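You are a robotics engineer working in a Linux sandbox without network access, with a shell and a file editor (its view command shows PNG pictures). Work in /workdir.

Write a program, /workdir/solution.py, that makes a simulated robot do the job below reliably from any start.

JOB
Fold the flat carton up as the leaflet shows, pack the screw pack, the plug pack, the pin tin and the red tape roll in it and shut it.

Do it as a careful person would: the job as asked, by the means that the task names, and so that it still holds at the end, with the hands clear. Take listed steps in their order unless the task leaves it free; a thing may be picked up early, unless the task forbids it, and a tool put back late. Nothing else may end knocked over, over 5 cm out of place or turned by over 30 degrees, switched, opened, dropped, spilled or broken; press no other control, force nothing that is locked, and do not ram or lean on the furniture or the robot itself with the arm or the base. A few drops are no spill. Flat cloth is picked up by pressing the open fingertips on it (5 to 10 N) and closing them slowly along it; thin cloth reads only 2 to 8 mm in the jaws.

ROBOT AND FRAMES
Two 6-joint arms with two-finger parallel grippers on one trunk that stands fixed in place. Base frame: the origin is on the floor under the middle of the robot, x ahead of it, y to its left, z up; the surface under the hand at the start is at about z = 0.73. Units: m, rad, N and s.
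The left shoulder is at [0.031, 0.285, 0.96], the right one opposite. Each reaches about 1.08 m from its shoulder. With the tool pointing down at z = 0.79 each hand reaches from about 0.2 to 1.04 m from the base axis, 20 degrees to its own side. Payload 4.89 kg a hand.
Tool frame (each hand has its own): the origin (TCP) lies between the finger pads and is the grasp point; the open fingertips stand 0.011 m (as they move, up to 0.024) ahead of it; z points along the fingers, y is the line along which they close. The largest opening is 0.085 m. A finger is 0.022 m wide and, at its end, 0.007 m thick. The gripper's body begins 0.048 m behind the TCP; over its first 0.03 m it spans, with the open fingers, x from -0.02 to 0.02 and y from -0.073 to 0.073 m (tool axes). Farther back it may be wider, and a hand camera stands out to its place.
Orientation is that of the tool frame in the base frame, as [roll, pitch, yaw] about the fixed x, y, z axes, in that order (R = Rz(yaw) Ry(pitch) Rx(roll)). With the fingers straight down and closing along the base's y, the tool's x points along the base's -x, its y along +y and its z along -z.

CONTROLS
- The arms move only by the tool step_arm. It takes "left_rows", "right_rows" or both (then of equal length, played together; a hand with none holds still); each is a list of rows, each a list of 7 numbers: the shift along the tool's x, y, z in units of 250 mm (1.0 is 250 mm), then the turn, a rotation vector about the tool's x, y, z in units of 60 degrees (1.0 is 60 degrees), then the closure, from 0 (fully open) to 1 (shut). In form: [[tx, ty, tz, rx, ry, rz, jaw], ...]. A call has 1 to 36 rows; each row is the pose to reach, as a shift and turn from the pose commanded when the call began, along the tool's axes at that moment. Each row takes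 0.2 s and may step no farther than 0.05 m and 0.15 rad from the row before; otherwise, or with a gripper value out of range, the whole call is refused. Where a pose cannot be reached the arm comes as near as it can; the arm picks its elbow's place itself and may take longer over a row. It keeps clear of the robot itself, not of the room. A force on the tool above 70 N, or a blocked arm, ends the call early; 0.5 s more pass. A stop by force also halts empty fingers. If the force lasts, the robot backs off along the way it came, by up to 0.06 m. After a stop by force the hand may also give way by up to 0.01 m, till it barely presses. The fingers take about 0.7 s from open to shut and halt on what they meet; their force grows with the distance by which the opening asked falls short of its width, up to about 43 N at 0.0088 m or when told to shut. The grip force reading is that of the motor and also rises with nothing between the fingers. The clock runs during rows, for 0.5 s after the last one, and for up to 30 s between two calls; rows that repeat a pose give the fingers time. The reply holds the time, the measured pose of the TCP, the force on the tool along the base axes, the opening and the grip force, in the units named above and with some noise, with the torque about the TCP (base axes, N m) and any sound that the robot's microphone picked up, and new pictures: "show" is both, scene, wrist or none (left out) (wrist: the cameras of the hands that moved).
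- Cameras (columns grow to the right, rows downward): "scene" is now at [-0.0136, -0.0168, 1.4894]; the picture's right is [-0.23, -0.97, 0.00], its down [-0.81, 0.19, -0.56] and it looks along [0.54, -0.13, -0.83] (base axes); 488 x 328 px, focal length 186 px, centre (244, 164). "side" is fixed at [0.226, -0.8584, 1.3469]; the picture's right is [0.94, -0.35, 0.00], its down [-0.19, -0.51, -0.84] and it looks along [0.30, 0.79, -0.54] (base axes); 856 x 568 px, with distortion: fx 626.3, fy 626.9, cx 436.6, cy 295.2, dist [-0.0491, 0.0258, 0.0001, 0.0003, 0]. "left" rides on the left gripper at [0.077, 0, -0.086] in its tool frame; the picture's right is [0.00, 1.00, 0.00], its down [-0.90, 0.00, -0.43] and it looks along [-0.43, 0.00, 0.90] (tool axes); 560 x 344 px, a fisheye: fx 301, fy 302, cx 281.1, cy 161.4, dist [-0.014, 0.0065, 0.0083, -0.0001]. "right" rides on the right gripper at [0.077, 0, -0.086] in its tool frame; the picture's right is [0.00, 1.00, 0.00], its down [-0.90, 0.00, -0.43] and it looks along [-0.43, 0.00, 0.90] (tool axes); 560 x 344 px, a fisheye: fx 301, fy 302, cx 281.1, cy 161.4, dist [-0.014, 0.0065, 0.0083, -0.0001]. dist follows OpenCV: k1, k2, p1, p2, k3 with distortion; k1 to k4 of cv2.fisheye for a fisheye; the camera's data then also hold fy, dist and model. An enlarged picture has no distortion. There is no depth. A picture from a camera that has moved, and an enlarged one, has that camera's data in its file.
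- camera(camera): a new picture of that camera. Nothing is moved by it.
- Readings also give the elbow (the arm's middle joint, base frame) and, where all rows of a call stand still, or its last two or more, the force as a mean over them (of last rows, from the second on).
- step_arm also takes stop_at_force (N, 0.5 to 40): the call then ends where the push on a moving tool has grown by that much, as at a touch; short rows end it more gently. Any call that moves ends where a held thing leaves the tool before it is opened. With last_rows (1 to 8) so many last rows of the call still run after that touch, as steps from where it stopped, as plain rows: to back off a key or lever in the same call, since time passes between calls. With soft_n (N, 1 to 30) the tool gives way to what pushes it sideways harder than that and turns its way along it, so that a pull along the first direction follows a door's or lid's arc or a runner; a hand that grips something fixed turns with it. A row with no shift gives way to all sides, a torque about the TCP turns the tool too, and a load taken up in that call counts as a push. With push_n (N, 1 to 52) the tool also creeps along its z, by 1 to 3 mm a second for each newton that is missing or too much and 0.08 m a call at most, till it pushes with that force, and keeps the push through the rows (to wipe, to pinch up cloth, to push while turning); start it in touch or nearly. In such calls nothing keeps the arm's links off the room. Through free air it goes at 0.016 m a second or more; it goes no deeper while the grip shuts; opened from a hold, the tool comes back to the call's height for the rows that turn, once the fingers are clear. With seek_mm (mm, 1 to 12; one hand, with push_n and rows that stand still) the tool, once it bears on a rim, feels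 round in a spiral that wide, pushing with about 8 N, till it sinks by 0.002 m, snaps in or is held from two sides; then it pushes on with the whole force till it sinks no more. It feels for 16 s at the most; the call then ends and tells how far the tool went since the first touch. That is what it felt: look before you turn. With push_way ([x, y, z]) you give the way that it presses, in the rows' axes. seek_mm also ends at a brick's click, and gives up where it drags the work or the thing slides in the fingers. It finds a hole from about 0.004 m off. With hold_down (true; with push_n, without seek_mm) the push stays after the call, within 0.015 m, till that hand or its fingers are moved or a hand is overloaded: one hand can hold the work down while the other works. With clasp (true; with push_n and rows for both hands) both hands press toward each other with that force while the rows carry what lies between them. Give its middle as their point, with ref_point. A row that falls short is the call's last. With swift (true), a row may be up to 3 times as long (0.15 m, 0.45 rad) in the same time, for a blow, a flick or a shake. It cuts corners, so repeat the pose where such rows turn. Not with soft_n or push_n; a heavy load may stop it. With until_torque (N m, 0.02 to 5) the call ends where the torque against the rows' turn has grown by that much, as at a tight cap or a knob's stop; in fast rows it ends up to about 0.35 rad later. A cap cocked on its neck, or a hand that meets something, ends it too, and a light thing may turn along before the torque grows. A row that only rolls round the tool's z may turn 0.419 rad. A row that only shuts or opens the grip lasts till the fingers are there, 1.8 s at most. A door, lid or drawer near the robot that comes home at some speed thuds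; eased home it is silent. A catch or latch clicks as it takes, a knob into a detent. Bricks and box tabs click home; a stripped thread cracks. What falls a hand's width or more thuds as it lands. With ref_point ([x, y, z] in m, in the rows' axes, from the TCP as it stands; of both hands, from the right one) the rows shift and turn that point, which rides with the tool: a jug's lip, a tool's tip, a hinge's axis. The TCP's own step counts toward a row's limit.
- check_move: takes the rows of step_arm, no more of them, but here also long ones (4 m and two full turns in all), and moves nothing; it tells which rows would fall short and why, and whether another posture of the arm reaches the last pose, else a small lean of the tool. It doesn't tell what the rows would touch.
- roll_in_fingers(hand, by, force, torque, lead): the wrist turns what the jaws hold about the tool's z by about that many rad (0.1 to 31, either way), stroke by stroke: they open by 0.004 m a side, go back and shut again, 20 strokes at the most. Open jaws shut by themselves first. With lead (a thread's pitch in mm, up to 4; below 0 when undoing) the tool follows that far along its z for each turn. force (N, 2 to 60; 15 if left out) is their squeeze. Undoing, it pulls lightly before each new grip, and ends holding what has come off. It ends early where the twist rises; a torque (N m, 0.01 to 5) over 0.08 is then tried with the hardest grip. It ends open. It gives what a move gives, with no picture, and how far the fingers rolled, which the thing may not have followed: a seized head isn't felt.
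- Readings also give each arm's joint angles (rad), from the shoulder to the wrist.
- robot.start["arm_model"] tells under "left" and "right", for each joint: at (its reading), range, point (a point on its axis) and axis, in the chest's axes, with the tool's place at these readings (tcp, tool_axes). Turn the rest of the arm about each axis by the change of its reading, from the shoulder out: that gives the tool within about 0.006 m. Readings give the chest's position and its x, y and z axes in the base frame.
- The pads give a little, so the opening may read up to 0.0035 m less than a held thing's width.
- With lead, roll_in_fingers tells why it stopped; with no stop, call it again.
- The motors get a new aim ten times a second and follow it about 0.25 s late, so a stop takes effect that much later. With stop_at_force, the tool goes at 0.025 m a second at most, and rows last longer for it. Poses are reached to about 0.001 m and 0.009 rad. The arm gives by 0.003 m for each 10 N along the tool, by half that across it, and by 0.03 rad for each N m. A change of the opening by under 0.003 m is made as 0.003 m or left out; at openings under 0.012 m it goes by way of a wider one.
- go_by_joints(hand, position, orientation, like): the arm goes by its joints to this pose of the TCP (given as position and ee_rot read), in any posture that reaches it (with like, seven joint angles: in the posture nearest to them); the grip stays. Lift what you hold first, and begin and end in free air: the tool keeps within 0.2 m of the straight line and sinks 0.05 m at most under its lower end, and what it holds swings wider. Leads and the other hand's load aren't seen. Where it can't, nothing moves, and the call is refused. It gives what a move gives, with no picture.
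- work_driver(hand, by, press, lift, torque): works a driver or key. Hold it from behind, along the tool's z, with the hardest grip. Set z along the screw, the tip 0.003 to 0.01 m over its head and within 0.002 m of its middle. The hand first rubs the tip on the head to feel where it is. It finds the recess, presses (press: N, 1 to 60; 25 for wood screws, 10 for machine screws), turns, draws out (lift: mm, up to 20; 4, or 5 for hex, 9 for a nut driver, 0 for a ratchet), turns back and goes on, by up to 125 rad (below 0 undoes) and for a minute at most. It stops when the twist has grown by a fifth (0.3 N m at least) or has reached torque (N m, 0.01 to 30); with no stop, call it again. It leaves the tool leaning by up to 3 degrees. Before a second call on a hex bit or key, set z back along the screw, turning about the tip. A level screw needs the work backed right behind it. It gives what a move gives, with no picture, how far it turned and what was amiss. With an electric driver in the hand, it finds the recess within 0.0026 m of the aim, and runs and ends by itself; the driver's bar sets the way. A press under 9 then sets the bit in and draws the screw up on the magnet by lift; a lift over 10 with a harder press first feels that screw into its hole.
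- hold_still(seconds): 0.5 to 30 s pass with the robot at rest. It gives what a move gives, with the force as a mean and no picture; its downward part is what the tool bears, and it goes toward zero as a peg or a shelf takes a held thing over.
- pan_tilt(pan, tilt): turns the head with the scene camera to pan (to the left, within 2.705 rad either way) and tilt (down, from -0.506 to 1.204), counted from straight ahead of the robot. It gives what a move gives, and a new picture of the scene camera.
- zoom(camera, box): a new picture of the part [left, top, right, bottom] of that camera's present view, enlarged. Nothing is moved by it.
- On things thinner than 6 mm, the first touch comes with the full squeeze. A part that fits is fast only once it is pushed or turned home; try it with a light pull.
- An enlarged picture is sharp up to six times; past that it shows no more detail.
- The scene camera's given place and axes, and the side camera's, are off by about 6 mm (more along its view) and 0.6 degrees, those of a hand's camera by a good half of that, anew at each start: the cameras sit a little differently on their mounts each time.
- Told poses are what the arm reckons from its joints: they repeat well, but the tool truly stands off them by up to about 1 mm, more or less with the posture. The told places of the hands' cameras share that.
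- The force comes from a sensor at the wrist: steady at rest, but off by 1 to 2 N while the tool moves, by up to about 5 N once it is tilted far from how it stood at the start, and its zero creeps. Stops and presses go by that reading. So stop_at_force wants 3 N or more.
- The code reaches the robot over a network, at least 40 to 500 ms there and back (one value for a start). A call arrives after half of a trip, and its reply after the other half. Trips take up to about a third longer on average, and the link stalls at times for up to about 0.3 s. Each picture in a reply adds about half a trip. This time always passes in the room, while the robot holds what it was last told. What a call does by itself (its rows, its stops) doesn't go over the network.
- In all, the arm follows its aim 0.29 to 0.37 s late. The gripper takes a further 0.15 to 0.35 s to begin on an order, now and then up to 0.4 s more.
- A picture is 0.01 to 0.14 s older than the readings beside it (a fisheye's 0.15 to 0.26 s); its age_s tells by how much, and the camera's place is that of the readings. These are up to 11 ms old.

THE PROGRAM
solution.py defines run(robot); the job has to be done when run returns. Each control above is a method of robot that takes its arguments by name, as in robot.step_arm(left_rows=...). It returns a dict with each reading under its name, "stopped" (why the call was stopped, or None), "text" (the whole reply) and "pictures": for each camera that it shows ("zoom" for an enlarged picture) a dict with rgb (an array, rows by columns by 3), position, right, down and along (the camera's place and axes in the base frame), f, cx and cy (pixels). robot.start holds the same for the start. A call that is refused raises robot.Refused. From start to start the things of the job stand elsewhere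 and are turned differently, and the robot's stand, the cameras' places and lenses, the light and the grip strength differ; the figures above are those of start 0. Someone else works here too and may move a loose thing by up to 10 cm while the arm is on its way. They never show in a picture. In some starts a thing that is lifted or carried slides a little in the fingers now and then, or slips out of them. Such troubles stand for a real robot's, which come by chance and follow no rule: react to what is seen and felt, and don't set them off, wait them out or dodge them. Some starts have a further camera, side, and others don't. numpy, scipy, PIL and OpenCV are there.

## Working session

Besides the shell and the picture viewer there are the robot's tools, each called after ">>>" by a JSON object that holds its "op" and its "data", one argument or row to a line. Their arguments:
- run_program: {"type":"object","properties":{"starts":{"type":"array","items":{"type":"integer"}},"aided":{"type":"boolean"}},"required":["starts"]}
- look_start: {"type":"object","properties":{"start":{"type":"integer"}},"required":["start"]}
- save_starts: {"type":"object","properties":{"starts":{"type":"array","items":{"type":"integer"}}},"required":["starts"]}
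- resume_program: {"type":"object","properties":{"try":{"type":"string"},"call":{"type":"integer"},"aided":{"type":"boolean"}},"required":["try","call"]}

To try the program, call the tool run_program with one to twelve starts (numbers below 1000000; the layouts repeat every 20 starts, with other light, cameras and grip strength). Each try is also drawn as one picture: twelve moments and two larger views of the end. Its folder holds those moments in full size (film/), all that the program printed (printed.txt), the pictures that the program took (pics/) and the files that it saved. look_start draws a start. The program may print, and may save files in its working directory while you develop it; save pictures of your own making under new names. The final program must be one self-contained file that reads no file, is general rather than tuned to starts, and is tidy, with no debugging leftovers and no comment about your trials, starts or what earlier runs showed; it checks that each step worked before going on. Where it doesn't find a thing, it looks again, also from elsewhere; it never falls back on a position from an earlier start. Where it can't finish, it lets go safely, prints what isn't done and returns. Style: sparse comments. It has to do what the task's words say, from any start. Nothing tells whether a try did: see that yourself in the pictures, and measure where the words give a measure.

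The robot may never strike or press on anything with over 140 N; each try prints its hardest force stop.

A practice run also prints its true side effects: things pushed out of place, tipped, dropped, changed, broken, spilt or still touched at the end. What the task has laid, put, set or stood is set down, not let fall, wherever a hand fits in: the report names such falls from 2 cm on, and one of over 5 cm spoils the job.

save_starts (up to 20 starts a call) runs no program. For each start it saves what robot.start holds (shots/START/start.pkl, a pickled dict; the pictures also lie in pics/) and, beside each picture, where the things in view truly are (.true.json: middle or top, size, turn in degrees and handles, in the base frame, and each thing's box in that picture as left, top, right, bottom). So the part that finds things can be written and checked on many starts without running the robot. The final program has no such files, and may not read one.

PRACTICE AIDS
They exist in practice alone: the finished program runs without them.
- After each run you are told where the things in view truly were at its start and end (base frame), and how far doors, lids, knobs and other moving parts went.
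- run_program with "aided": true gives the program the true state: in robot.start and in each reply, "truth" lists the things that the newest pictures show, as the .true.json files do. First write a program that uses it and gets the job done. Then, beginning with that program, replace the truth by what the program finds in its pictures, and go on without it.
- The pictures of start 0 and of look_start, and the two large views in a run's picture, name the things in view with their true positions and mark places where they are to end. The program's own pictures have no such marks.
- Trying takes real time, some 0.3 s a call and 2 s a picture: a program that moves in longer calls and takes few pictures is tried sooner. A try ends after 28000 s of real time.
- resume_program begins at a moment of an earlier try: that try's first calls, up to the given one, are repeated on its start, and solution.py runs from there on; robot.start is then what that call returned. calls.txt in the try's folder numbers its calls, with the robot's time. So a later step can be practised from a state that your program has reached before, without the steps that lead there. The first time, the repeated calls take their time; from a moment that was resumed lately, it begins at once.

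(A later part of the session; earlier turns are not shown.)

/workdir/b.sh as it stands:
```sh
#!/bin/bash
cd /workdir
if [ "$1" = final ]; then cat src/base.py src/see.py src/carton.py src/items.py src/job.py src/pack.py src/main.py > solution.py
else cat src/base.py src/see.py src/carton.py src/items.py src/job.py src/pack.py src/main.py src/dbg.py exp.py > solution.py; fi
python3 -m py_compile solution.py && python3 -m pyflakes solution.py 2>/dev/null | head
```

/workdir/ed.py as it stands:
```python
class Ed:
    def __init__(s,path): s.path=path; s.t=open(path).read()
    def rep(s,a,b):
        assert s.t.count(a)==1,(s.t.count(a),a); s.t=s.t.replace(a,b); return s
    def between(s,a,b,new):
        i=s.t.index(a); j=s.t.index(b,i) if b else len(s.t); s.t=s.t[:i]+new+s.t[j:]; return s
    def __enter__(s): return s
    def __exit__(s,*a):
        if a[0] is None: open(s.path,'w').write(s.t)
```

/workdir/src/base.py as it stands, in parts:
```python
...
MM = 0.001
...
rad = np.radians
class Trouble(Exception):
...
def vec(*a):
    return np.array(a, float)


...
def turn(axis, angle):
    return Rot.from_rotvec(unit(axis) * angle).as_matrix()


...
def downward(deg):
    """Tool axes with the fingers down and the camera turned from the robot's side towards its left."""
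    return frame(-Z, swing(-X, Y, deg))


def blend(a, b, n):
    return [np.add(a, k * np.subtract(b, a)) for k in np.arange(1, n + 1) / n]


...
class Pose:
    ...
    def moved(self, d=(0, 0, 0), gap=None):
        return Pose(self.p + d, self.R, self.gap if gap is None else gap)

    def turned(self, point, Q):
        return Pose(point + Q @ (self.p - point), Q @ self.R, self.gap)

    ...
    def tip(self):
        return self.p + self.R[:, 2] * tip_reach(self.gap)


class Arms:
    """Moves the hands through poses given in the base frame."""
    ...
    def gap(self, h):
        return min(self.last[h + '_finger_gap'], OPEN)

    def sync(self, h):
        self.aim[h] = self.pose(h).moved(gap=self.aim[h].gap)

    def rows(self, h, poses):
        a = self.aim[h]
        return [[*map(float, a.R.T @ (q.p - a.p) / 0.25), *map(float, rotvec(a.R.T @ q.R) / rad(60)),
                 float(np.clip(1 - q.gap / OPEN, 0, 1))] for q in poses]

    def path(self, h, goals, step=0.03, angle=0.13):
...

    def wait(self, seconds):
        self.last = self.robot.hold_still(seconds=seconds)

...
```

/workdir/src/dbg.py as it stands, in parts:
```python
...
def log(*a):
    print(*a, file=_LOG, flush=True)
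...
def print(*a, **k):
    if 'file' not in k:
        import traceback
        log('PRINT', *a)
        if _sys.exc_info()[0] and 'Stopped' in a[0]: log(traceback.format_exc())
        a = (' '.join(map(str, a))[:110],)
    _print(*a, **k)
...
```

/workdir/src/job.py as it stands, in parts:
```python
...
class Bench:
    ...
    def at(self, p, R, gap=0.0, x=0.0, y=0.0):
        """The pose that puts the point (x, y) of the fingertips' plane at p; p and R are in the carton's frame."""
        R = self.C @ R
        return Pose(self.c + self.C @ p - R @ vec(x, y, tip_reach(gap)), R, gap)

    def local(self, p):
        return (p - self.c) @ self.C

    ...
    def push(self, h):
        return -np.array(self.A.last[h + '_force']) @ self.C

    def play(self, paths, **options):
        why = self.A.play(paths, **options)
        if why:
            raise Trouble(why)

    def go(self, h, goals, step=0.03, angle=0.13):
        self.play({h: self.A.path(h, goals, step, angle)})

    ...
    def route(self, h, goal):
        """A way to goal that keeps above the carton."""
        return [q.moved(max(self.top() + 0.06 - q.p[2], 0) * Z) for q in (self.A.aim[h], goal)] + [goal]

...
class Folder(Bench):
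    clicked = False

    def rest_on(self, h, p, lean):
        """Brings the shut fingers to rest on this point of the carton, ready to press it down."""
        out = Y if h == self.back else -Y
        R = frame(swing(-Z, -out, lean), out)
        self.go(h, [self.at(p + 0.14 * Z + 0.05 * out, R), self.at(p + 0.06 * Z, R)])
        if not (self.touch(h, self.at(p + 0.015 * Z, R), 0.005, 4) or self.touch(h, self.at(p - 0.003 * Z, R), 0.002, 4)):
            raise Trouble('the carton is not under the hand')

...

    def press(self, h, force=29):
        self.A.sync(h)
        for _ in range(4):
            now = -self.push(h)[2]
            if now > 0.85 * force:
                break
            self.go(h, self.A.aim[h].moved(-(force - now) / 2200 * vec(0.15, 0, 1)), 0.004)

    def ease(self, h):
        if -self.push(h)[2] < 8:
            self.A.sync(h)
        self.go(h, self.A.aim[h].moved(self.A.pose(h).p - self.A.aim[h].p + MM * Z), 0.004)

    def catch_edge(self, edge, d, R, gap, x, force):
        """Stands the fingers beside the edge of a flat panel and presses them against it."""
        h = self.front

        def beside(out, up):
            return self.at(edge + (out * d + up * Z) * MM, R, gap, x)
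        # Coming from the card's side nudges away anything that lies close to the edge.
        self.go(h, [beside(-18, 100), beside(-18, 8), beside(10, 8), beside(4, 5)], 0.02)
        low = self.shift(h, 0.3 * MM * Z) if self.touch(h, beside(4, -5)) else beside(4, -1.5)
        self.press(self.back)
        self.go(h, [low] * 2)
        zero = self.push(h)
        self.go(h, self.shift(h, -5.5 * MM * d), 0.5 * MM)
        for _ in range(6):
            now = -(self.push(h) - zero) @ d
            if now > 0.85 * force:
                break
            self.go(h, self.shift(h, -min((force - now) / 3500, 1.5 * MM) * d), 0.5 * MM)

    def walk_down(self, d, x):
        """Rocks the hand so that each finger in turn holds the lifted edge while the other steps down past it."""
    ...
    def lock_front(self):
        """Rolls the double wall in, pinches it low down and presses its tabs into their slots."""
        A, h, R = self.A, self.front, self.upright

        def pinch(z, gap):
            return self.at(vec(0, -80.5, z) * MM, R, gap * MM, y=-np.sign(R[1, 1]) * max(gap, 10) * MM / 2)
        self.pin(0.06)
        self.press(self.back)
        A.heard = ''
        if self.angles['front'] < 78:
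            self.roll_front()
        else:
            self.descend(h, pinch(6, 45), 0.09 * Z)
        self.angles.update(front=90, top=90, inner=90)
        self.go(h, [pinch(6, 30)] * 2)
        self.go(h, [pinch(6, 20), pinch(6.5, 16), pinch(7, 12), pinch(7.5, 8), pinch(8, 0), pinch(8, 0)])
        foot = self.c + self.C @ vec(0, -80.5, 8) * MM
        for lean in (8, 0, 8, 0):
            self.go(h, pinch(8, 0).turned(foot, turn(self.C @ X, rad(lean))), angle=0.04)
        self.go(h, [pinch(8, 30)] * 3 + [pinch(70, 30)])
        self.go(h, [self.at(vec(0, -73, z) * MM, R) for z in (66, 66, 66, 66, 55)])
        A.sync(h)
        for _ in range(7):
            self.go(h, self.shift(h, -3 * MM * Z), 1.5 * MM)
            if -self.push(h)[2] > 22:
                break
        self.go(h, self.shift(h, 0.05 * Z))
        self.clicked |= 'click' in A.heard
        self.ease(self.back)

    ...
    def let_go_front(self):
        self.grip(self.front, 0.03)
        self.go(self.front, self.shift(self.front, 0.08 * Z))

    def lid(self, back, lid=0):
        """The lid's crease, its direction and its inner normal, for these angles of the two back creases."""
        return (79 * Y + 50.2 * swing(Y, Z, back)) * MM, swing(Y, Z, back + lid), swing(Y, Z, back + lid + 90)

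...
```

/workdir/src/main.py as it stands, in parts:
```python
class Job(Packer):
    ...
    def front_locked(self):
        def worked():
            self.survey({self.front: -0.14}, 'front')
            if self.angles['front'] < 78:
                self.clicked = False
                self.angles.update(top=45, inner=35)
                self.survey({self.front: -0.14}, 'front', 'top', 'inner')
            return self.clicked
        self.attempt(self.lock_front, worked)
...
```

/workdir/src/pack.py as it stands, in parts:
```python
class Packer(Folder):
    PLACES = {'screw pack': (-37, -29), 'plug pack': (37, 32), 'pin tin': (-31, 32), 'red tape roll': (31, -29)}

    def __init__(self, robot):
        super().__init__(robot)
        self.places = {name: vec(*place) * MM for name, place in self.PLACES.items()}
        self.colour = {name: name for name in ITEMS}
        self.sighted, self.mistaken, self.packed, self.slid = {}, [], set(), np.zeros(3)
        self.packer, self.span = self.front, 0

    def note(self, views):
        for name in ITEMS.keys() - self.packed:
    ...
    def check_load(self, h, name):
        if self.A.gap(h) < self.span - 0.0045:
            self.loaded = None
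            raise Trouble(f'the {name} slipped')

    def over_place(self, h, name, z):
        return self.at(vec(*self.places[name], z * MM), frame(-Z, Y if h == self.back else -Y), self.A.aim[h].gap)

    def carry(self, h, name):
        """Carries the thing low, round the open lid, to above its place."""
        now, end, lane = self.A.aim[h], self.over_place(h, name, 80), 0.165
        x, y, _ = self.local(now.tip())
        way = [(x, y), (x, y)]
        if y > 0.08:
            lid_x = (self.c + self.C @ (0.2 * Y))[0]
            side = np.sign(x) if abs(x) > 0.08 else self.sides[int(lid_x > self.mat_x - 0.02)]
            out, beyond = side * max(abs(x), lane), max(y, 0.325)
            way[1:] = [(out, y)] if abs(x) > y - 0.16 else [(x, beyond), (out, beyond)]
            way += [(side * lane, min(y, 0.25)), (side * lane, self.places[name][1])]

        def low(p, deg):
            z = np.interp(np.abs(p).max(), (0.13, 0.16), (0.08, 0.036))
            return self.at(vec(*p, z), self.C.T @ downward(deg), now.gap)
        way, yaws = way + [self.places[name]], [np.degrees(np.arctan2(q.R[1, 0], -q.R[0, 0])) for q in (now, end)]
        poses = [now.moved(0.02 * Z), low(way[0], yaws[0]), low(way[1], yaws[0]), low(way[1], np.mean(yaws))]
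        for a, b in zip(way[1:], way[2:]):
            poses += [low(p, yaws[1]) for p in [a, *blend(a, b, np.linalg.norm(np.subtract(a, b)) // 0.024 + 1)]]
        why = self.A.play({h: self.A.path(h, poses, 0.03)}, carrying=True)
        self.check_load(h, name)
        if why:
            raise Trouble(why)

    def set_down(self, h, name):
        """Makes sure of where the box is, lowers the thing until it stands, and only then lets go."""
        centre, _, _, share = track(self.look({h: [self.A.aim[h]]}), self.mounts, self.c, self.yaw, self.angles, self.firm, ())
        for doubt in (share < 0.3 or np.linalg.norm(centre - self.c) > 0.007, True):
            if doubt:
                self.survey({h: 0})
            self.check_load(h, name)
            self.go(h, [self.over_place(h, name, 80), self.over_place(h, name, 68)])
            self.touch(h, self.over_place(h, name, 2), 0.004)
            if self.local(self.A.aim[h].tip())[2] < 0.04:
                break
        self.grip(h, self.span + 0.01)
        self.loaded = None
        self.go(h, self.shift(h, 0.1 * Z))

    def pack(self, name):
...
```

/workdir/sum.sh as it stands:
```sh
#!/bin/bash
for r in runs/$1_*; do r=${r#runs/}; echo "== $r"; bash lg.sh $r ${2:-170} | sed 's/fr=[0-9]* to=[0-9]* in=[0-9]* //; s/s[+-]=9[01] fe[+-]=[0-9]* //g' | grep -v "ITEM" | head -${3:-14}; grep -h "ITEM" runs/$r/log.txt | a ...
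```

```bash
cd /workdir; r=053_start118; grep -E "lock_front|roll_front|SURVEY|PRINT|ITEM|GRASP" runs/$r/log.txt | sed 's/stops so far.*//; s/s[+-]=9[01] fe[+-]=[0-9]* //g; s/be[+-]=-\?[0-9]* //g; s/w[+-]=[0-9]* //g; s/<[a-z_]*:[0-9]*//' | cut -c1-170 | sed -n '7,60p'
```

```text
   SURVEY moved=(-0.9,1.1,0.1) share=0.96 fr=43 fe+=84 fe-=84 s+=87 s-=86 to=1 in=2 || true-est=(-0.3,-0.3,0.3) fr=43 s+=86 fe+=82 s-=85 fe-=89 be-=-40
#92 t=254 descend:533 | F tip=[0.7, -202.2, 73.1] F=[0, -1, 0] gap=50.1 oF=[-2, -3, -31]
#93 t=256 descend:534 | F tip=[0.9, -201.6, 40.0] F=[1, -1, -1] gap=50.1 oF=[-2, -2, -31]
#94 t=261 roll_front:791 | F tip=[0.3, -109.1, 93.5] F=[0, 1, 0] gap=50.1 oF=[-2, -2, -31]
#95 t=263 roll_front:791 | F tip=[0.4, -73.9, 77.2] F=[0, 1, -4] gap=50.7 oF=[-2, -2, -31]
#96 t=266 roll_front:791 | F tip=[0.6, -66.9, 63.4] F=[0, 0, -4] gap=50.7 oF=[-2, -2, -30]
#97 t=268 roll_front:791 | F tip=[0.6, -59.7, 49.2] F=[0, 0, -4] gap=51.6 oF=[-1, -2, -31]
#98 t=271 roll_front:791 | F tip=[0.6, -61.3, 29.7] F=[1, -2, -6] gap=42.0 ERR=3mm,1d oF=[-2, -2, -31]
#100 t=275 roll_front:791 | F tip=[-0.2, -66.9, 17.4] F=[-1, -3, -4] gap=27.3
#100 t=275 roll_front:791 | F tip=[-0.2, -66.9, 17.4] F=[-1, -3, -4] gap=27.3
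#101 t=277 lock_front:807 | F tip=[-0.1, -65.5, 6.7] F=[1, -2, -3] gap=30.9
#102 t=280 lock_front:808 | F tip=[-0.1, -76.9, 7.7] F=[0, 4, -2] gap=14.4
#103 t=282 lock_front:811 | F tip=[0.1, -76.3, 7.3] F=[2, -2, 4] gap=12.3 ERR=1mm,2d oF=[-2, -1, -4]
#104 t=284 lock_front:811 | F tip=[-0.1, -76.2, 8.0] F=[0, 1, 0] gap=9.3
#105 t=286 lock_front:811 | F tip=[0.1, -75.8, 7.2] F=[1, -4, 2] gap=12.0 ERR=1mm,2d oF=[-2, 0, -4]
#106 t=287 lock_front:811 | F tip=[-0.1, -76.4, 7.9] F=[1, 2, 0] gap=9.3 heard: click, click
#107 t=290 lock_front:812 | F tip=[0.4, -66.0, 69.8] F=[0, 0, 0] gap=30.3
#108 t=292 lock_front:813 | F tip=[0.5, -73.5, 54.9] F=[1, -1, 0] gap=0.0
#109 t=293 lock_front:816 | F tip=[-0.6, -73.5, 52.0] F=[0, 0, 0] gap=0.0
#110 t=294 lock_front:816 | F tip=[-0.5, -73.3, 51.0] F=[-1, 1, -7] gap=0.0 ERR=2mm,0d
#111 t=296 lock_front:816 | F tip=[-0.6, -73.2, 50.5] F=[-2, 1, -12] gap=0.0 ERR=5mm,0d
#112 t=297 lock_front:816 | F tip=[-0.6, -72.6, 50.1] F=[-4, 1, -20] gap=0.0 ERR=7mm,0d
#113 t=298 lock_front:816 | F tip=[-0.8, -72.7, 49.7] F=[-5, 1, -24] gap=0.0 ERR=10mm,0d
#114 t=300 lock_front:819 | F tip=[0.0, -73.4, 89.8] F=[0, 0, 0] gap=0.0
#115 t=301 ease:677 | B tip=[-0.4, 60.4, 7.7] F=[-2, -1, 3] gap=0.0
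   SURVEY moved=(-0.3,7.9,-0.2) share=0.91 fr=90 fe+=85 fe-=85 s+=88 s-=90 to=90 in=90 || true-est=(0.2,-0.3,0.5) fr=90 to=81 in=98 be-=-39
   SURVEY moved=(0.2,0.1,0.1) share=0.95 || true-est=(0.1,-0.4,0.4) fr=90 to=81 in=98 be-=-39
   SURVEY moved=(0.5,0.5,-0.0) share=0.96 || true-est=(-0.4,0.1,0.4) fr=90 to=81 in=99 s-=92 fe-=90 be-=95
   SURVEY moved=(-0.2,0.0,-0.1) share=0.98 || true-est=(-0.2,0.0,0.5) fr=90 to=81 in=99 s-=92 fe-=90 be-=95
   SURVEY moved=(-0.3,-0.5,-0.3) share=0.83 ba=40 li=4 || true-est=(0.1,0.5,-0.2) fr=90 to=81 in=98 ba=41 li=3 s-=92 fe-=90 be-=95
   SURVEY moved=(0.9,0.4,0.1) share=0.93 ba=41 li=4 || true-est=(1.2,0.1,0.7) fr=90 to=81 in=98 ba=41 li=4 s-=92 fe-=90 w-=99
   SURVEY moved=(-1.4,0.3,-0.4) share=0.94 ba=40 li=4 || true-est=(0.6,-0.1,0.1) fr=90 to=81 in=98 ba=41 li=4 s-=92 fe-=90 w-=99
   SURVEY moved=(1.5,-0.4,-0.1) share=0.91 ba=35 li=1 fl=55 || true-est=(0.1,0.3,0.2) fr=90 to=82 in=97 ba=41 fl=57 w-=99
   ITEM screw pack left [0.683 0.339 0.747] tilt 16 share 0.78 (array([-0.1, -0.1,  0.9]), 15)
   GRASP room=115 yaw=13 gap=58
   SURVEY moved=(-0.2,-0.1,-0.0) share=0.89 ba=35 li=1 fl=55 || true-est=(0.3,0.4,0.2) fr=90 to=82 in=97 ba=35 fl=57 w-=99
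   ITEM plug pack left [0.487 0.377 0.747] tilt 22 share 0.12 (array([-0.5,  0.5, -0.1]), 20)
   GRASP room=225 yaw=-1 gap=60
   SURVEY moved=(0.2,0.1,0.0) share=0.92 ba=36 li=1 fl=55 || true-est=(0.1,0.3,0.2) fr=90 to=82 in=97 ba=35 fl=57 w-=99
   ITEM pin tin right [ 0.692 -0.3    0.748] tilt 25 share 0.67 (array([1. , 0.4, 0.3]), 24)
   GRASP room=61 yaw=0 gap=66
   SURVEY moved=(0.1,0.4,0.1) share=0.93 ba=35 li=1 fl=55 || true-est=(-0.0,-0.1,0.1) fr=90 to=82 in=97 ba=35 fl=57 w-=99
   ITEM red tape roll right [ 0.46  -0.355  0.752] tilt 7 share 0.98 (array([ 0.6, -0.1, -1.1]), 0)
   GRASP room=62 yaw=15 gap=68
   SURVEY moved=(0.2,-0.1,0.0) share=0.88 ba=35 li=1 fl=55 || true-est=(-0.2,-0.0,0.1) fr=90 to=82 in=97 ba=35 fl=57 w-=99
   SURVEY moved=(-0.3,-0.2,-0.1) share=0.89 ba=35 li=1 fl=55 || true-est=(0.1,0.1,0.2) fr=90 to=82 in=97 ba=35 fl=57 w-=99
   SURVEY moved=(0.2,-0.1,0.1) share=0.90 li=91 ba=88 fl=88 || true-est=(-0.1,0.2,0.1) fr=90 to=82 in=97 ba=88 li=94 fl=85 w-=98
PRINT The carton is folded, packed and shut.
```

```bash
cd /workdir; cat > lk.py <<'E'
import sys,re,glob
for pat in sys.argv[1:]:
  for r in sorted(glob.glob(f'runs/{pat}_*')):
    L=open(r+'/log.txt').read().splitlines()
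    idx=[i for i,l in enumerate(L) if re.match(r'#\d+ t=\d+ lock_front',l)]
    if not idx: continue
    roll=[l for l in L[:idx[0]] if 'roll_front' in l.split('|')[0]][-2:]
    held='oF' in L[idx[0]]
    g=[re.search(r'gap=([\d.]+)',L[i]).group(1)+('*'*L[i].count('click')) for i in idx[:6]]
    late=[(k,L[i].count('click')) for k,i in enumerate(idx) if k>5 and 'click' in L[i]]
    sv=[l for l in L[idx[-1]:] if 'SURVEY' in l][0]
    end=[l for l in L if l.startswith('END')]
    f=lambda s:re.search(r'to=\d+ in=\d+',s.split('||')[-1]) and re.search(r'to=\d+ in=\d+',s.split('||')[-1]).group()
    print(r[5:].ljust(13),'held' if held else 'LOST',' '.join(g),late,re.search(r'moved=\S+',sv).group(),f(sv),'end',end and f(end[0]))
E
python3 lk.py 042 043 044 049 051 052 053
```

```text
042_start1    held 32.0 9.2 9.2 12.1 9.2 12.1 [(10, 2)] moved=(-0.6,0.7,0.0) to=91 in=90 end []
042_start2    held 31.5 9.1 12.9 9.1** 12.9 9.1 [] moved=(0.3,-0.8,-0.0) to=91 in=90 end []
042_start4    held 31.1 9.2 12.9 9.2 12.9 9.2 [(9, 2)] moved=(-0.4,-0.6,-0.0) to=90 in=90 end []
043_start4    held 30.3 9.2 12.9 9.2 12.9 9.2** [] moved=(0.1,-1.1,-0.0) to=94 in=85 end to=91 in=88
043_start7    held 29.9 9.3 12.8 9.3 12.8 9.3** [] moved=(0.7,-1.1,-0.2) to=94 in=85 end to=90 in=89
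044_start10   held 30.9 9.3 12.0 9.3 12.3 9.3 [(6, 2)] moved=(0.4,-1.0,0.1) to=94 in=85 end to=90 in=89
044_start8    held 31.1 9.2 12.8 9.2 12.4 9.2** [] moved=(-0.2,-0.5,0.0) to=94 in=85 end to=91 in=88
044_start9    held 30.7 9.1 12.7 9.1** 12.5 9.1 [] moved=(-0.3,-0.6,-0.2) to=94 in=85 end to=91 in=88
049_start10   LOST 30.9 9.3 10.8 9.3 10.8 9.3 [(9, 2)] moved=(-0.8,-0.9,0.0) to=94 in=85 end to=91 in=89
049_start19   LOST 30.8 16.8 12.0 9.2 12.0 9.2 [(6, 2)] moved=(0.1,-0.1,0.2) to=95 in=84 end to=91 in=88
049_start7    held 30.4 9.3 12.8 9.3 12.8 9.3 [(6, 2)] moved=(-1.0,-0.8,-0.2) to=92 in=88 end to=88 in=91
049_start8    held 30.8 9.2 12.1 9.2 11.5 9.2 [(9, 2)] moved=(-0.8,-0.3,0.3) to=93 in=86 end to=90 in=89
051_start11   held 31.3 9.2 12.4 9.2 12.4 9.2** [] moved=(0.0,-0.8,0.1) to=94 in=85 end to=90 in=89
051_start19   held 30.8 9.2 12.9 9.2 12.9 9.2** [] moved=(0.4,-0.9,0.1) to=95 in=85 end to=91 in=88
051_start3    held 31.2 9.4 12.5 9.4 12.5 9.4** [] moved=(-0.3,-0.7,-0.1) to=94 in=85 end to=90 in=89
051_start5    held 30.7 9.1 12.7 9.1** 12.7 9.1 [] moved=(-0.4,-0.8,-0.1) to=93 in=86 end to=91 in=88
051_start6    held 31.5 9.1 12.9 9.1** 12.9 9.1 [] moved=(0.3,-0.8,0.1) to=95 in=84 end to=91 in=88
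051_start8    held 30.8 9.2 12.4 9.2 12.4 9.2** [] moved=(0.3,-1.4,0.1) to=92 in=87 end to=89 in=90
052_start5    held 30.7 16.3 12.5 9.1 12.0 9.1** [] moved=(-0.7,3.6,0.0) to=89 in=90 end to=88 in=91
053_start100  held 31.2 9.1 12.5 9.1 12.9 9.1** [] moved=(0.3,-0.5,-0.2) to=94 in=85 end to=91 in=88
053_start112  LOST 30.7 9.2 11.2 9.2 11.2 9.2 [(9, 2)] moved=(-0.3,-0.3,0.3) to=93 in=86 end to=90 in=90
053_start113  held 30.4 9.2 12.9 9.2 12.9 9.2** [] moved=(-0.1,-1.7,-0.2) to=94 in=85 end to=91 in=88
053_start114  held 31.9 16.1 13.2 9.2 13.2 9.2** [] moved=(-0.3,-1.0,0.0) to=94 in=85 end to=90 in=89
053_start115  LOST 26.4 21.6 17.6 17.2 12.8 10.4 [(8, 2)] moved=(-0.2,0.8,-0.1) to=94 in=85 end to=91 in=88
053_start116  held 31.4 12.9 12.9 9.2 12.9 9.2 [(9, 2)] moved=(-0.4,-0.5,0.1) to=95 in=84 end to=91 in=88
053_start117  held 31.2 9.1 12.7 9.1** 13.2 9.1 [] moved=(0.2,-0.5,-0.0) to=94 in=85 end to=91 in=88
053_start118  LOST 30.9 14.4 12.3 9.3 12.0 9.3** [] moved=(-0.3,7.9,-0.2) to=81 in=98 end to=82 in=97
```

```bash
cd /workdir; cat > exp.py <<'E'
def run(robot):
    A = Arms(robot)
    def chk(h, poses):
        r = robot.check_move(**{h + '_rows': A.rows(h, poses)})
        return r
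    P = lambda x, y, z, d: Pose(vec(x, y, z), downward(d), 0.05)
    r = chk('right', [P(0.5, -0.3, 0.8, 0), P(0.4, -0.3, 0.8, 0)]); log(list(r.keys()), r['text'], r['stopped'])
    r = chk('right', [P(0.5, -0.3, 0.8, 0), P(0.28, -0.3, 0.8, 0), P(0.5, -0.1, 0.8, 0)]); log(r['text'], r['stopped'])
    for h, s in (('right', -1), ('left', 1)):
      for z in (0.765, 0.80, 0.92):
        for d in ((-90, 0, 90) if z == 0.8 else (0,)):
            out = []
            for y in (0.5, 0.4, 0.3, 0.2, 0.1, 0, -0.1):
                xs = np.arange(0.40, 0.19, -0.01)
                t = chk(h, [P(0.5, s * y, z, d)] + [P(x, s * y, z, d) for x in xs])['text']
                m = re.search(r'row (\d+)', t)
                out.append(round(xs[int(m.group(1)) - 2], 2) if m else None)
            log(h, z, d, [o and float(o) for o in out])
    log(robot.start['arm_model']['right'])
E
bash b.sh
```

```text
(no output)
```

>>> {"op": "run_program", "data": {
  "starts": [100],
  "aided": true
}}

```text
start 100: the program ran to its end; ended at 18 s after 72 calls; force stops 0; side effects: none; picture: runs/054_start100/film.png
truly, at the start (base frame, m): flat carton middle [0.435, -0.019, 0.743], turned 179.0 degrees; screw pack middle [0.62, 0.257, 0.749], turned -106.0 degrees; flat carton inside top [0.435, -0.021, 0.745], turned 179.0 degrees; plug pack middle [0.53, 0.293, 0.752], turned -166.0 degrees; pin tin middle [0.56, -0.468, 0.751], turned -23.0 degrees; red tape roll middle [0.435, -0.402, 0.751], turned -80.0 degrees; flat carton left front ear middle [0.549, 0.084, 0.743], turned to -0.0 degrees (shut 90.0, open 0.0); flat carton inner wall middle [0.438, 0.142, 0.743], turned to 0.0 degrees (shut 90.0, open 0.0); flat carton wall top middle [0.438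, 0.114, 0.743], turned to 0.0 degrees (shut 90.0, open 0.0); flat carton front wall middle [0.437, 0.085, 0.743], turned to -0.0 degrees (shut 90.0, open 0.0); flat carton left side middle [0.547, -0.021, 0.743], turned to 0.0 degrees (shut 90.0, open 0.0); flat carton leaflet middle [0.75, -0.027, 0.863], turned -88.0 degrees; flat carton right front ear middle [0.326, 0.088, 0.743], turned to -0.0 degrees (shut 90.0, open 0.0); flat carton left lid wing middle [0.532, -0.227, 0.743], turned to 0.0 degrees (shut 90.0, open 0.0); flat carton lid flap middle [0.429, -0.317, 0.743], turned to 0.0 degrees (shut 90.0, open 0.0); flat carton board middle [0.444, -0.091, 0.736], turned -91.0 degrees
truly, at the end (base frame, m): flat carton middle [0.435, -0.019, 0.743], turned 179.0 degrees; screw pack middle [0.62, 0.257, 0.749], turned -106.0 degrees; flat carton inside top [0.435, -0.021, 0.745], turned 179.0 degrees; plug pack middle [0.53, 0.293, 0.752], turned -166.0 degrees; pin tin middle [0.56, -0.468, 0.751], turned -23.0 degrees; red tape roll middle [0.435, -0.402, 0.751], turned -80.0 degrees; flat carton left front ear middle [0.549, 0.084, 0.743], turned to -0.0 degrees (shut 90.0, open 0.0); flat carton inner wall middle [0.438, 0.142, 0.743], turned to 0.0 degrees (shut 90.0, open 0.0); flat carton wall top middle [0.438, 0.114, 0.743], turned to 0.0 degrees (shut 90.0, open 0.0); flat carton front wall middle [0.437, 0.085, 0.743], turned to -0.0 degrees (shut 90.0, open 0.0); flat carton left side middle [0.547, -0.021, 0.743], turned to 0.0 degrees (shut 90.0, open 0.0); flat carton leaflet middle [0.75, -0.027, 0.863], turned -88.0 degrees; flat carton right front ear middle [0.326, 0.088, 0.743], turned to -0.0 degrees (shut 90.0, open 0.0); flat carton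 left lid wing middle [0.532, -0.227, 0.743], turned to 0.0 degrees (shut 90.0, open 0.0); flat carton lid flap middle [0.429, -0.317, 0.743], turned to 0.0 degrees (shut 90.0, open 0.0); flat carton board middle [0.444, -0.091, 0.736], turned -91.0 degrees
truly, parts that move: flat carton left front ear turns from 90 (shut) to 0 (open) degrees: -0 at the start, -0 to -0 on the way, -0 at the end; flat carton inner wall turns from 90 (shut) to 0 (open) degrees: 0 at the start, 0 to 0 on the way, 0 at the end; flat carton wall top turns from 90 (shut) to 0 (open) degrees: 0 at the start, 0 to 0 on the way, 0 at the end; flat carton front wall turns from 90 (shut) to 0 (open) degrees: -0 at the start, -0 to -0 on the way, -0 at the end; flat carton left side turns from 90 (shut) to 0 (open) degrees: 0 at the start, 0 to 0 on the way, 0 at the end; flat carton right front ear turns from 90 (shut) to 0 (open) degrees: -0 at the start, -0 to -0 on the way, -0 at the end; flat carton left lid wing turns from 90 (shut) to 0 (open) degrees: 0 at the start, 0 to 0 on the way, 0 at the end; flat carton lid flap turns from 90 (shut) to 0 (open) degrees: 0 at the start, 0 to 0 on the way, 0 at the end
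```

```bash
cd /workdir; cut -c1-700 runs/054*/log.txt
```

```text
['stopped', 'text', 'every row is in reach', 'truth', 'pictures'] every row is in reach None
right hand would fall short: row 2 (row 2: the arm would meet the robot's body; short by 0.017 m and 0.0 rad; another posture of the arm reaches the last pose) None
right 0.765 0 [0.32, 0.33, 0.3, 0.22, None, None, 0.2]
right 0.8 -90 [0.3, 0.32, 0.29, 0.21, 0.21, 0.21, 0.2]
right 0.8 0 [0.3, 0.32, 0.29, 0.2, None, None, 0.2]
right 0.8 90 [0.3, 0.32, 0.29, 0.21, 0.21, 0.21, 0.2]
right 0.92 0 [0.24, 0.24, 0.23, None, None, None, 0.2]
left 0.765 0 [0.31, 0.33, 0.3, 0.22, None, None, None]
left 0.8 -90 [0.3, 0.31, 0.29, 0.21, 0.21, 0.21, 0.21]
left 0.8 0 [0.3, 0.31, 0.29, 0.2, None, None, None]
left 0.8 90 [0.3, 0.31, 0.29, 0.21, 0.21, 0.21, 0.21]
left 0.92 0 [0.24, 0.24, 0.22, None, None, None, None]
{'at': [-0.27786, 0.22637, 0.0, 1.51809, 1.7455, 1.57045, -0.27821], 'range': [[-2.96706, 2.96706], [-1.65806, 1.95477], [0.0, 0.0], [0.03491, 2.86234], [-1.15192, 4.76475], [-2.96706, 2.96706], [-3.05433, 3.05433]], 'point': [[0.06, -0.42, 0.0], [0.0979, -0.2873, 0.0], [0.0979, -0.2873, 0.0], [0.1536, -0.4394, 0.4142], [0.5249, -0.5453, 0.3464], [0.5598, -0.4232, 0.3464], [0.656, -0.4506, 0.2465]], 'axis': [[0.0, 0.0, 1.0], [0.2742, 0.9617, 0.0], [0.0, 0.0, 0.0], [0.2742, 0.9617, 0.0], [-0.2742, -0.9617, 0.0], [-0.9617, 0.2742, -0.0011], [0.0012, 0.0, -1.0]], 'slides': [False, False, False, False, False, False, False], 'tcp': [0.6562, -0.4506, 0.1045], 'tool_axes': [[-1.0, -0.0004, -0.0012]
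```

```bash
cd /workdir; python3 - <<'E'
from ed import Ed
with Ed('src/base.py') as e:
    e.rep("""    def wait(self, seconds):""", """    def reaches(self, h, poses):
        rows = self.rows(h, poses[::len(poses) // 36 + 1])
        return 'fall short' not in self.robot.check_move(**{h + '_rows': rows})['text']

    def wait(self, seconds):""")
with Ed('src/pack.py') as e:
    e.rep("""'red tape roll': (31, -29)}
""", """'red tape roll': (31, -29)}
    LANE = 0.165  # how far from the carton's middle line a loaded hand passes the open lid
""")
    e.between("    def carry(self, h, name):", "    def set_down(", '''    def low_way(self, h, name, side):
        """Poses that take the thing low over the table, on this side of the open lid, to above its place."""
        now, end = self.A.aim[h], self.over_place(h, name, 80)
        x, y, _ = self.local(now.tip())
        way = [(x, y), (x, y)]
        if y > 0.08:
            out, beyond = side * max(side * x, self.LANE), max(y, 0.325)
            way[1:] = [(out, y)] if side * x > y - 0.16 else [(x, beyond), (out, beyond)]
            way += [(side * self.LANE, min(y, 0.25)), (side * self.LANE, self.places[name][1])]
        way += [self.places[name]]

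        def low(p, deg):
            z = np.interp(np.abs(p).max(), (0.13, 0.16), (0.08, 0.036))
            return self.at(vec(*p, z), self.C.T @ downward(deg), now.gap)
        first, last = (np.degrees(np.arctan2(q.R[1, 0], -q.R[0, 0])) for q in (now, end))
        poses = [now.moved(0.02 * Z), low(way[0], first), low(way[1], first), low(way[1], (first + last) / 2)]
        for a, b in zip(way[1:], way[2:]):
            poses += [low(p, last) for p in [a, *blend(a, b, np.linalg.norm(np.subtract(a, b)) // 0.024 + 1)]]
        return poses

    def way_in(self, h, name):
        """A low way that keeps clear of the leaflet and of the robot's body; failing that, one over the lid."""
        x, y, _ = self.local(self.A.aim[h].tip())
        for side in sorted(self.sides, key=lambda s: -s * (x + 0.08 * self.near[0])):
            way = self.low_way(h, name, side)
            lane = max((self.c + self.C @ vec(side * self.LANE, along, 0))[0] for along in (0, 0.25))
            free = y <= 0.08 or (side * x > 0.16 - y and lane < self.mat_x + 0.19)
            if free and self.A.reaches(h, [q.moved(-0.03 * X) for q in way]):
                return way
        lifted, *rest = self.route(h, self.over_place(h, name, 80))
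        return [lifted, Pose(lifted.p, downward(0), lifted.gap), *rest]

    def carry(self, h, name):
        why = self.A.play({h: self.A.path(h, self.way_in(h, name))}, carrying=True)
        self.check_load(h, name)
        if why:
            raise Trouble(why)

''')
with Ed('src/job.py') as e:
    e.rep("""    def press(self, h, force=29):
        self.A.sync(h)
        for _ in range(4):""", """    def press(self, h, force=29):
        if -self.push(h)[2] < 10:
            self.A.sync(h)
        for _ in range(4):""")
    e.rep("""        if -self.push(h)[2] < 8:
            self.A.sync(h)
        self.go(h, self.A.aim[h].moved(self.A.pose""", """        if -self.push(h)[2] < 10:
            self.A.sync(h)
        self.go(h, self.A.aim[h].moved(self.A.pose""")
    e.rep("    clicked = False\n", "    clicks = 0\n")
    e.between("        self.go(h, [pinch(6, 30)] * 2)", "        self.go(h, [self.at(vec(0, -73, z)", """        self.press(self.back)
        self.go(h, [pinch(6, 30)] * 2)
        self.go(h, [pinch(6, 20), pinch(6.5, 16), pinch(7, 12), pinch(7.5, 8), pinch(8, 0), pinch(8, 0)])
        foot = self.c + self.C @ vec(0, -80.5, 8) * MM
        for rocked in range(5):
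            for lean in (8, 0):
                self.go(h, pinch(8, 0).turned(foot, turn(self.C @ X, rad(lean))), angle=0.04)
            if rocked and A.gap(h) < 9.8 * MM:
                break
        self.let_go_front()
""")
    e.rep("self.clicked |= 'click' in A.heard", "self.clicks += A.heard.count('click')")
with Ed('src/main.py') as e:
    e.rep("self.clicked = False", "self.clicks = 0")
    e.rep("return self.clicked", "return self.clicks >= 2")
E
grep -h "click" runs/053_start100/log.txt | cut -c1-200; grep -c click runs/053_start100/calls.txt; grep -n "self.press(\|self.ease(" src/*.py | grep -v "_04\|fold"; sed -n '/def lock_front/,/def hold_front/p' src/job.py
```

```text
#102 t=271 lock_front:811<attempt:1156 | F tip=[-0.8, -76.8, 7.7] F=[-1, 4, 1] gap=9.1 oF=[1, 0, -33] heard: click, click
0
src/job.py:224:        self.press(self.back)
src/job.py:254:            self.press(self.back)
src/job.py:275:        self.ease(self.back)
src/job.py:296:        self.press(self.back, 20)
src/job.py:298:        self.ease(self.back)
src/job.py:336:        self.press(self.back)
src/job.py:343:        self.press(self.back)
src/job.py:361:        self.ease(self.back)
src/job.py:480:        self.press(F, 22)
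src/job.py:494:        self.ease(F)
    def lock_front(self):
        """Rolls the double wall in, pinches it low down and presses its tabs into their slots."""
        A, h, R = self.A, self.front, self.upright

        def pinch(z, gap):
            return self.at(vec(0, -80.5, z) * MM, R, gap * MM, y=-np.sign(R[1, 1]) * max(gap, 10) * MM / 2)
        self.pin(0.06)
        self.press(self.back)
        A.heard = ''
        if self.angles['front'] < 78:
            self.roll_front()
        else:
            self.descend(h, pinch(6, 45), 0.09 * Z)
        self.angles.update(front=90, top=90, inner=90)
        self.press(self.back)
        self.go(h, [pinch(6, 30)] * 2)
        self.go(h, [pinch(6, 20), pinch(6.5, 16), pinch(7, 12), pinch(7.5, 8), pinch(8, 0), pinch(8, 0)])
        foot = self.c + self.C @ vec(0, -80.5, 8) * MM
        for rocked in range(5):
            for lean in (8, 0):
                self.go(h, pinch(8, 0).turned(foot, turn(self.C @ X, rad(lean))), angle=0.04)
            if rocked and A.gap(h) < 9.8 * MM:
                break
        self.let_go_front()
        self.go(h, [self.at(vec(0, -73, z) * MM, R) for z in (66, 66, 66, 66, 55)])
        A.sync(h)
        for _ in range(7):
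            self.go(h, self.shift(h, -3 * MM * Z), 1.5 * MM)
            if -self.push(h)[2] > 22:
                break
        self.go(h, self.shift(h, 0.05 * Z))
        self.clicks += A.heard.count('click')
        self.ease(self.back)

    def hold_front(self):
```

```bash
cd /workdir; echo "" > exp.py; bash b.sh
```

```text
(no output)
```

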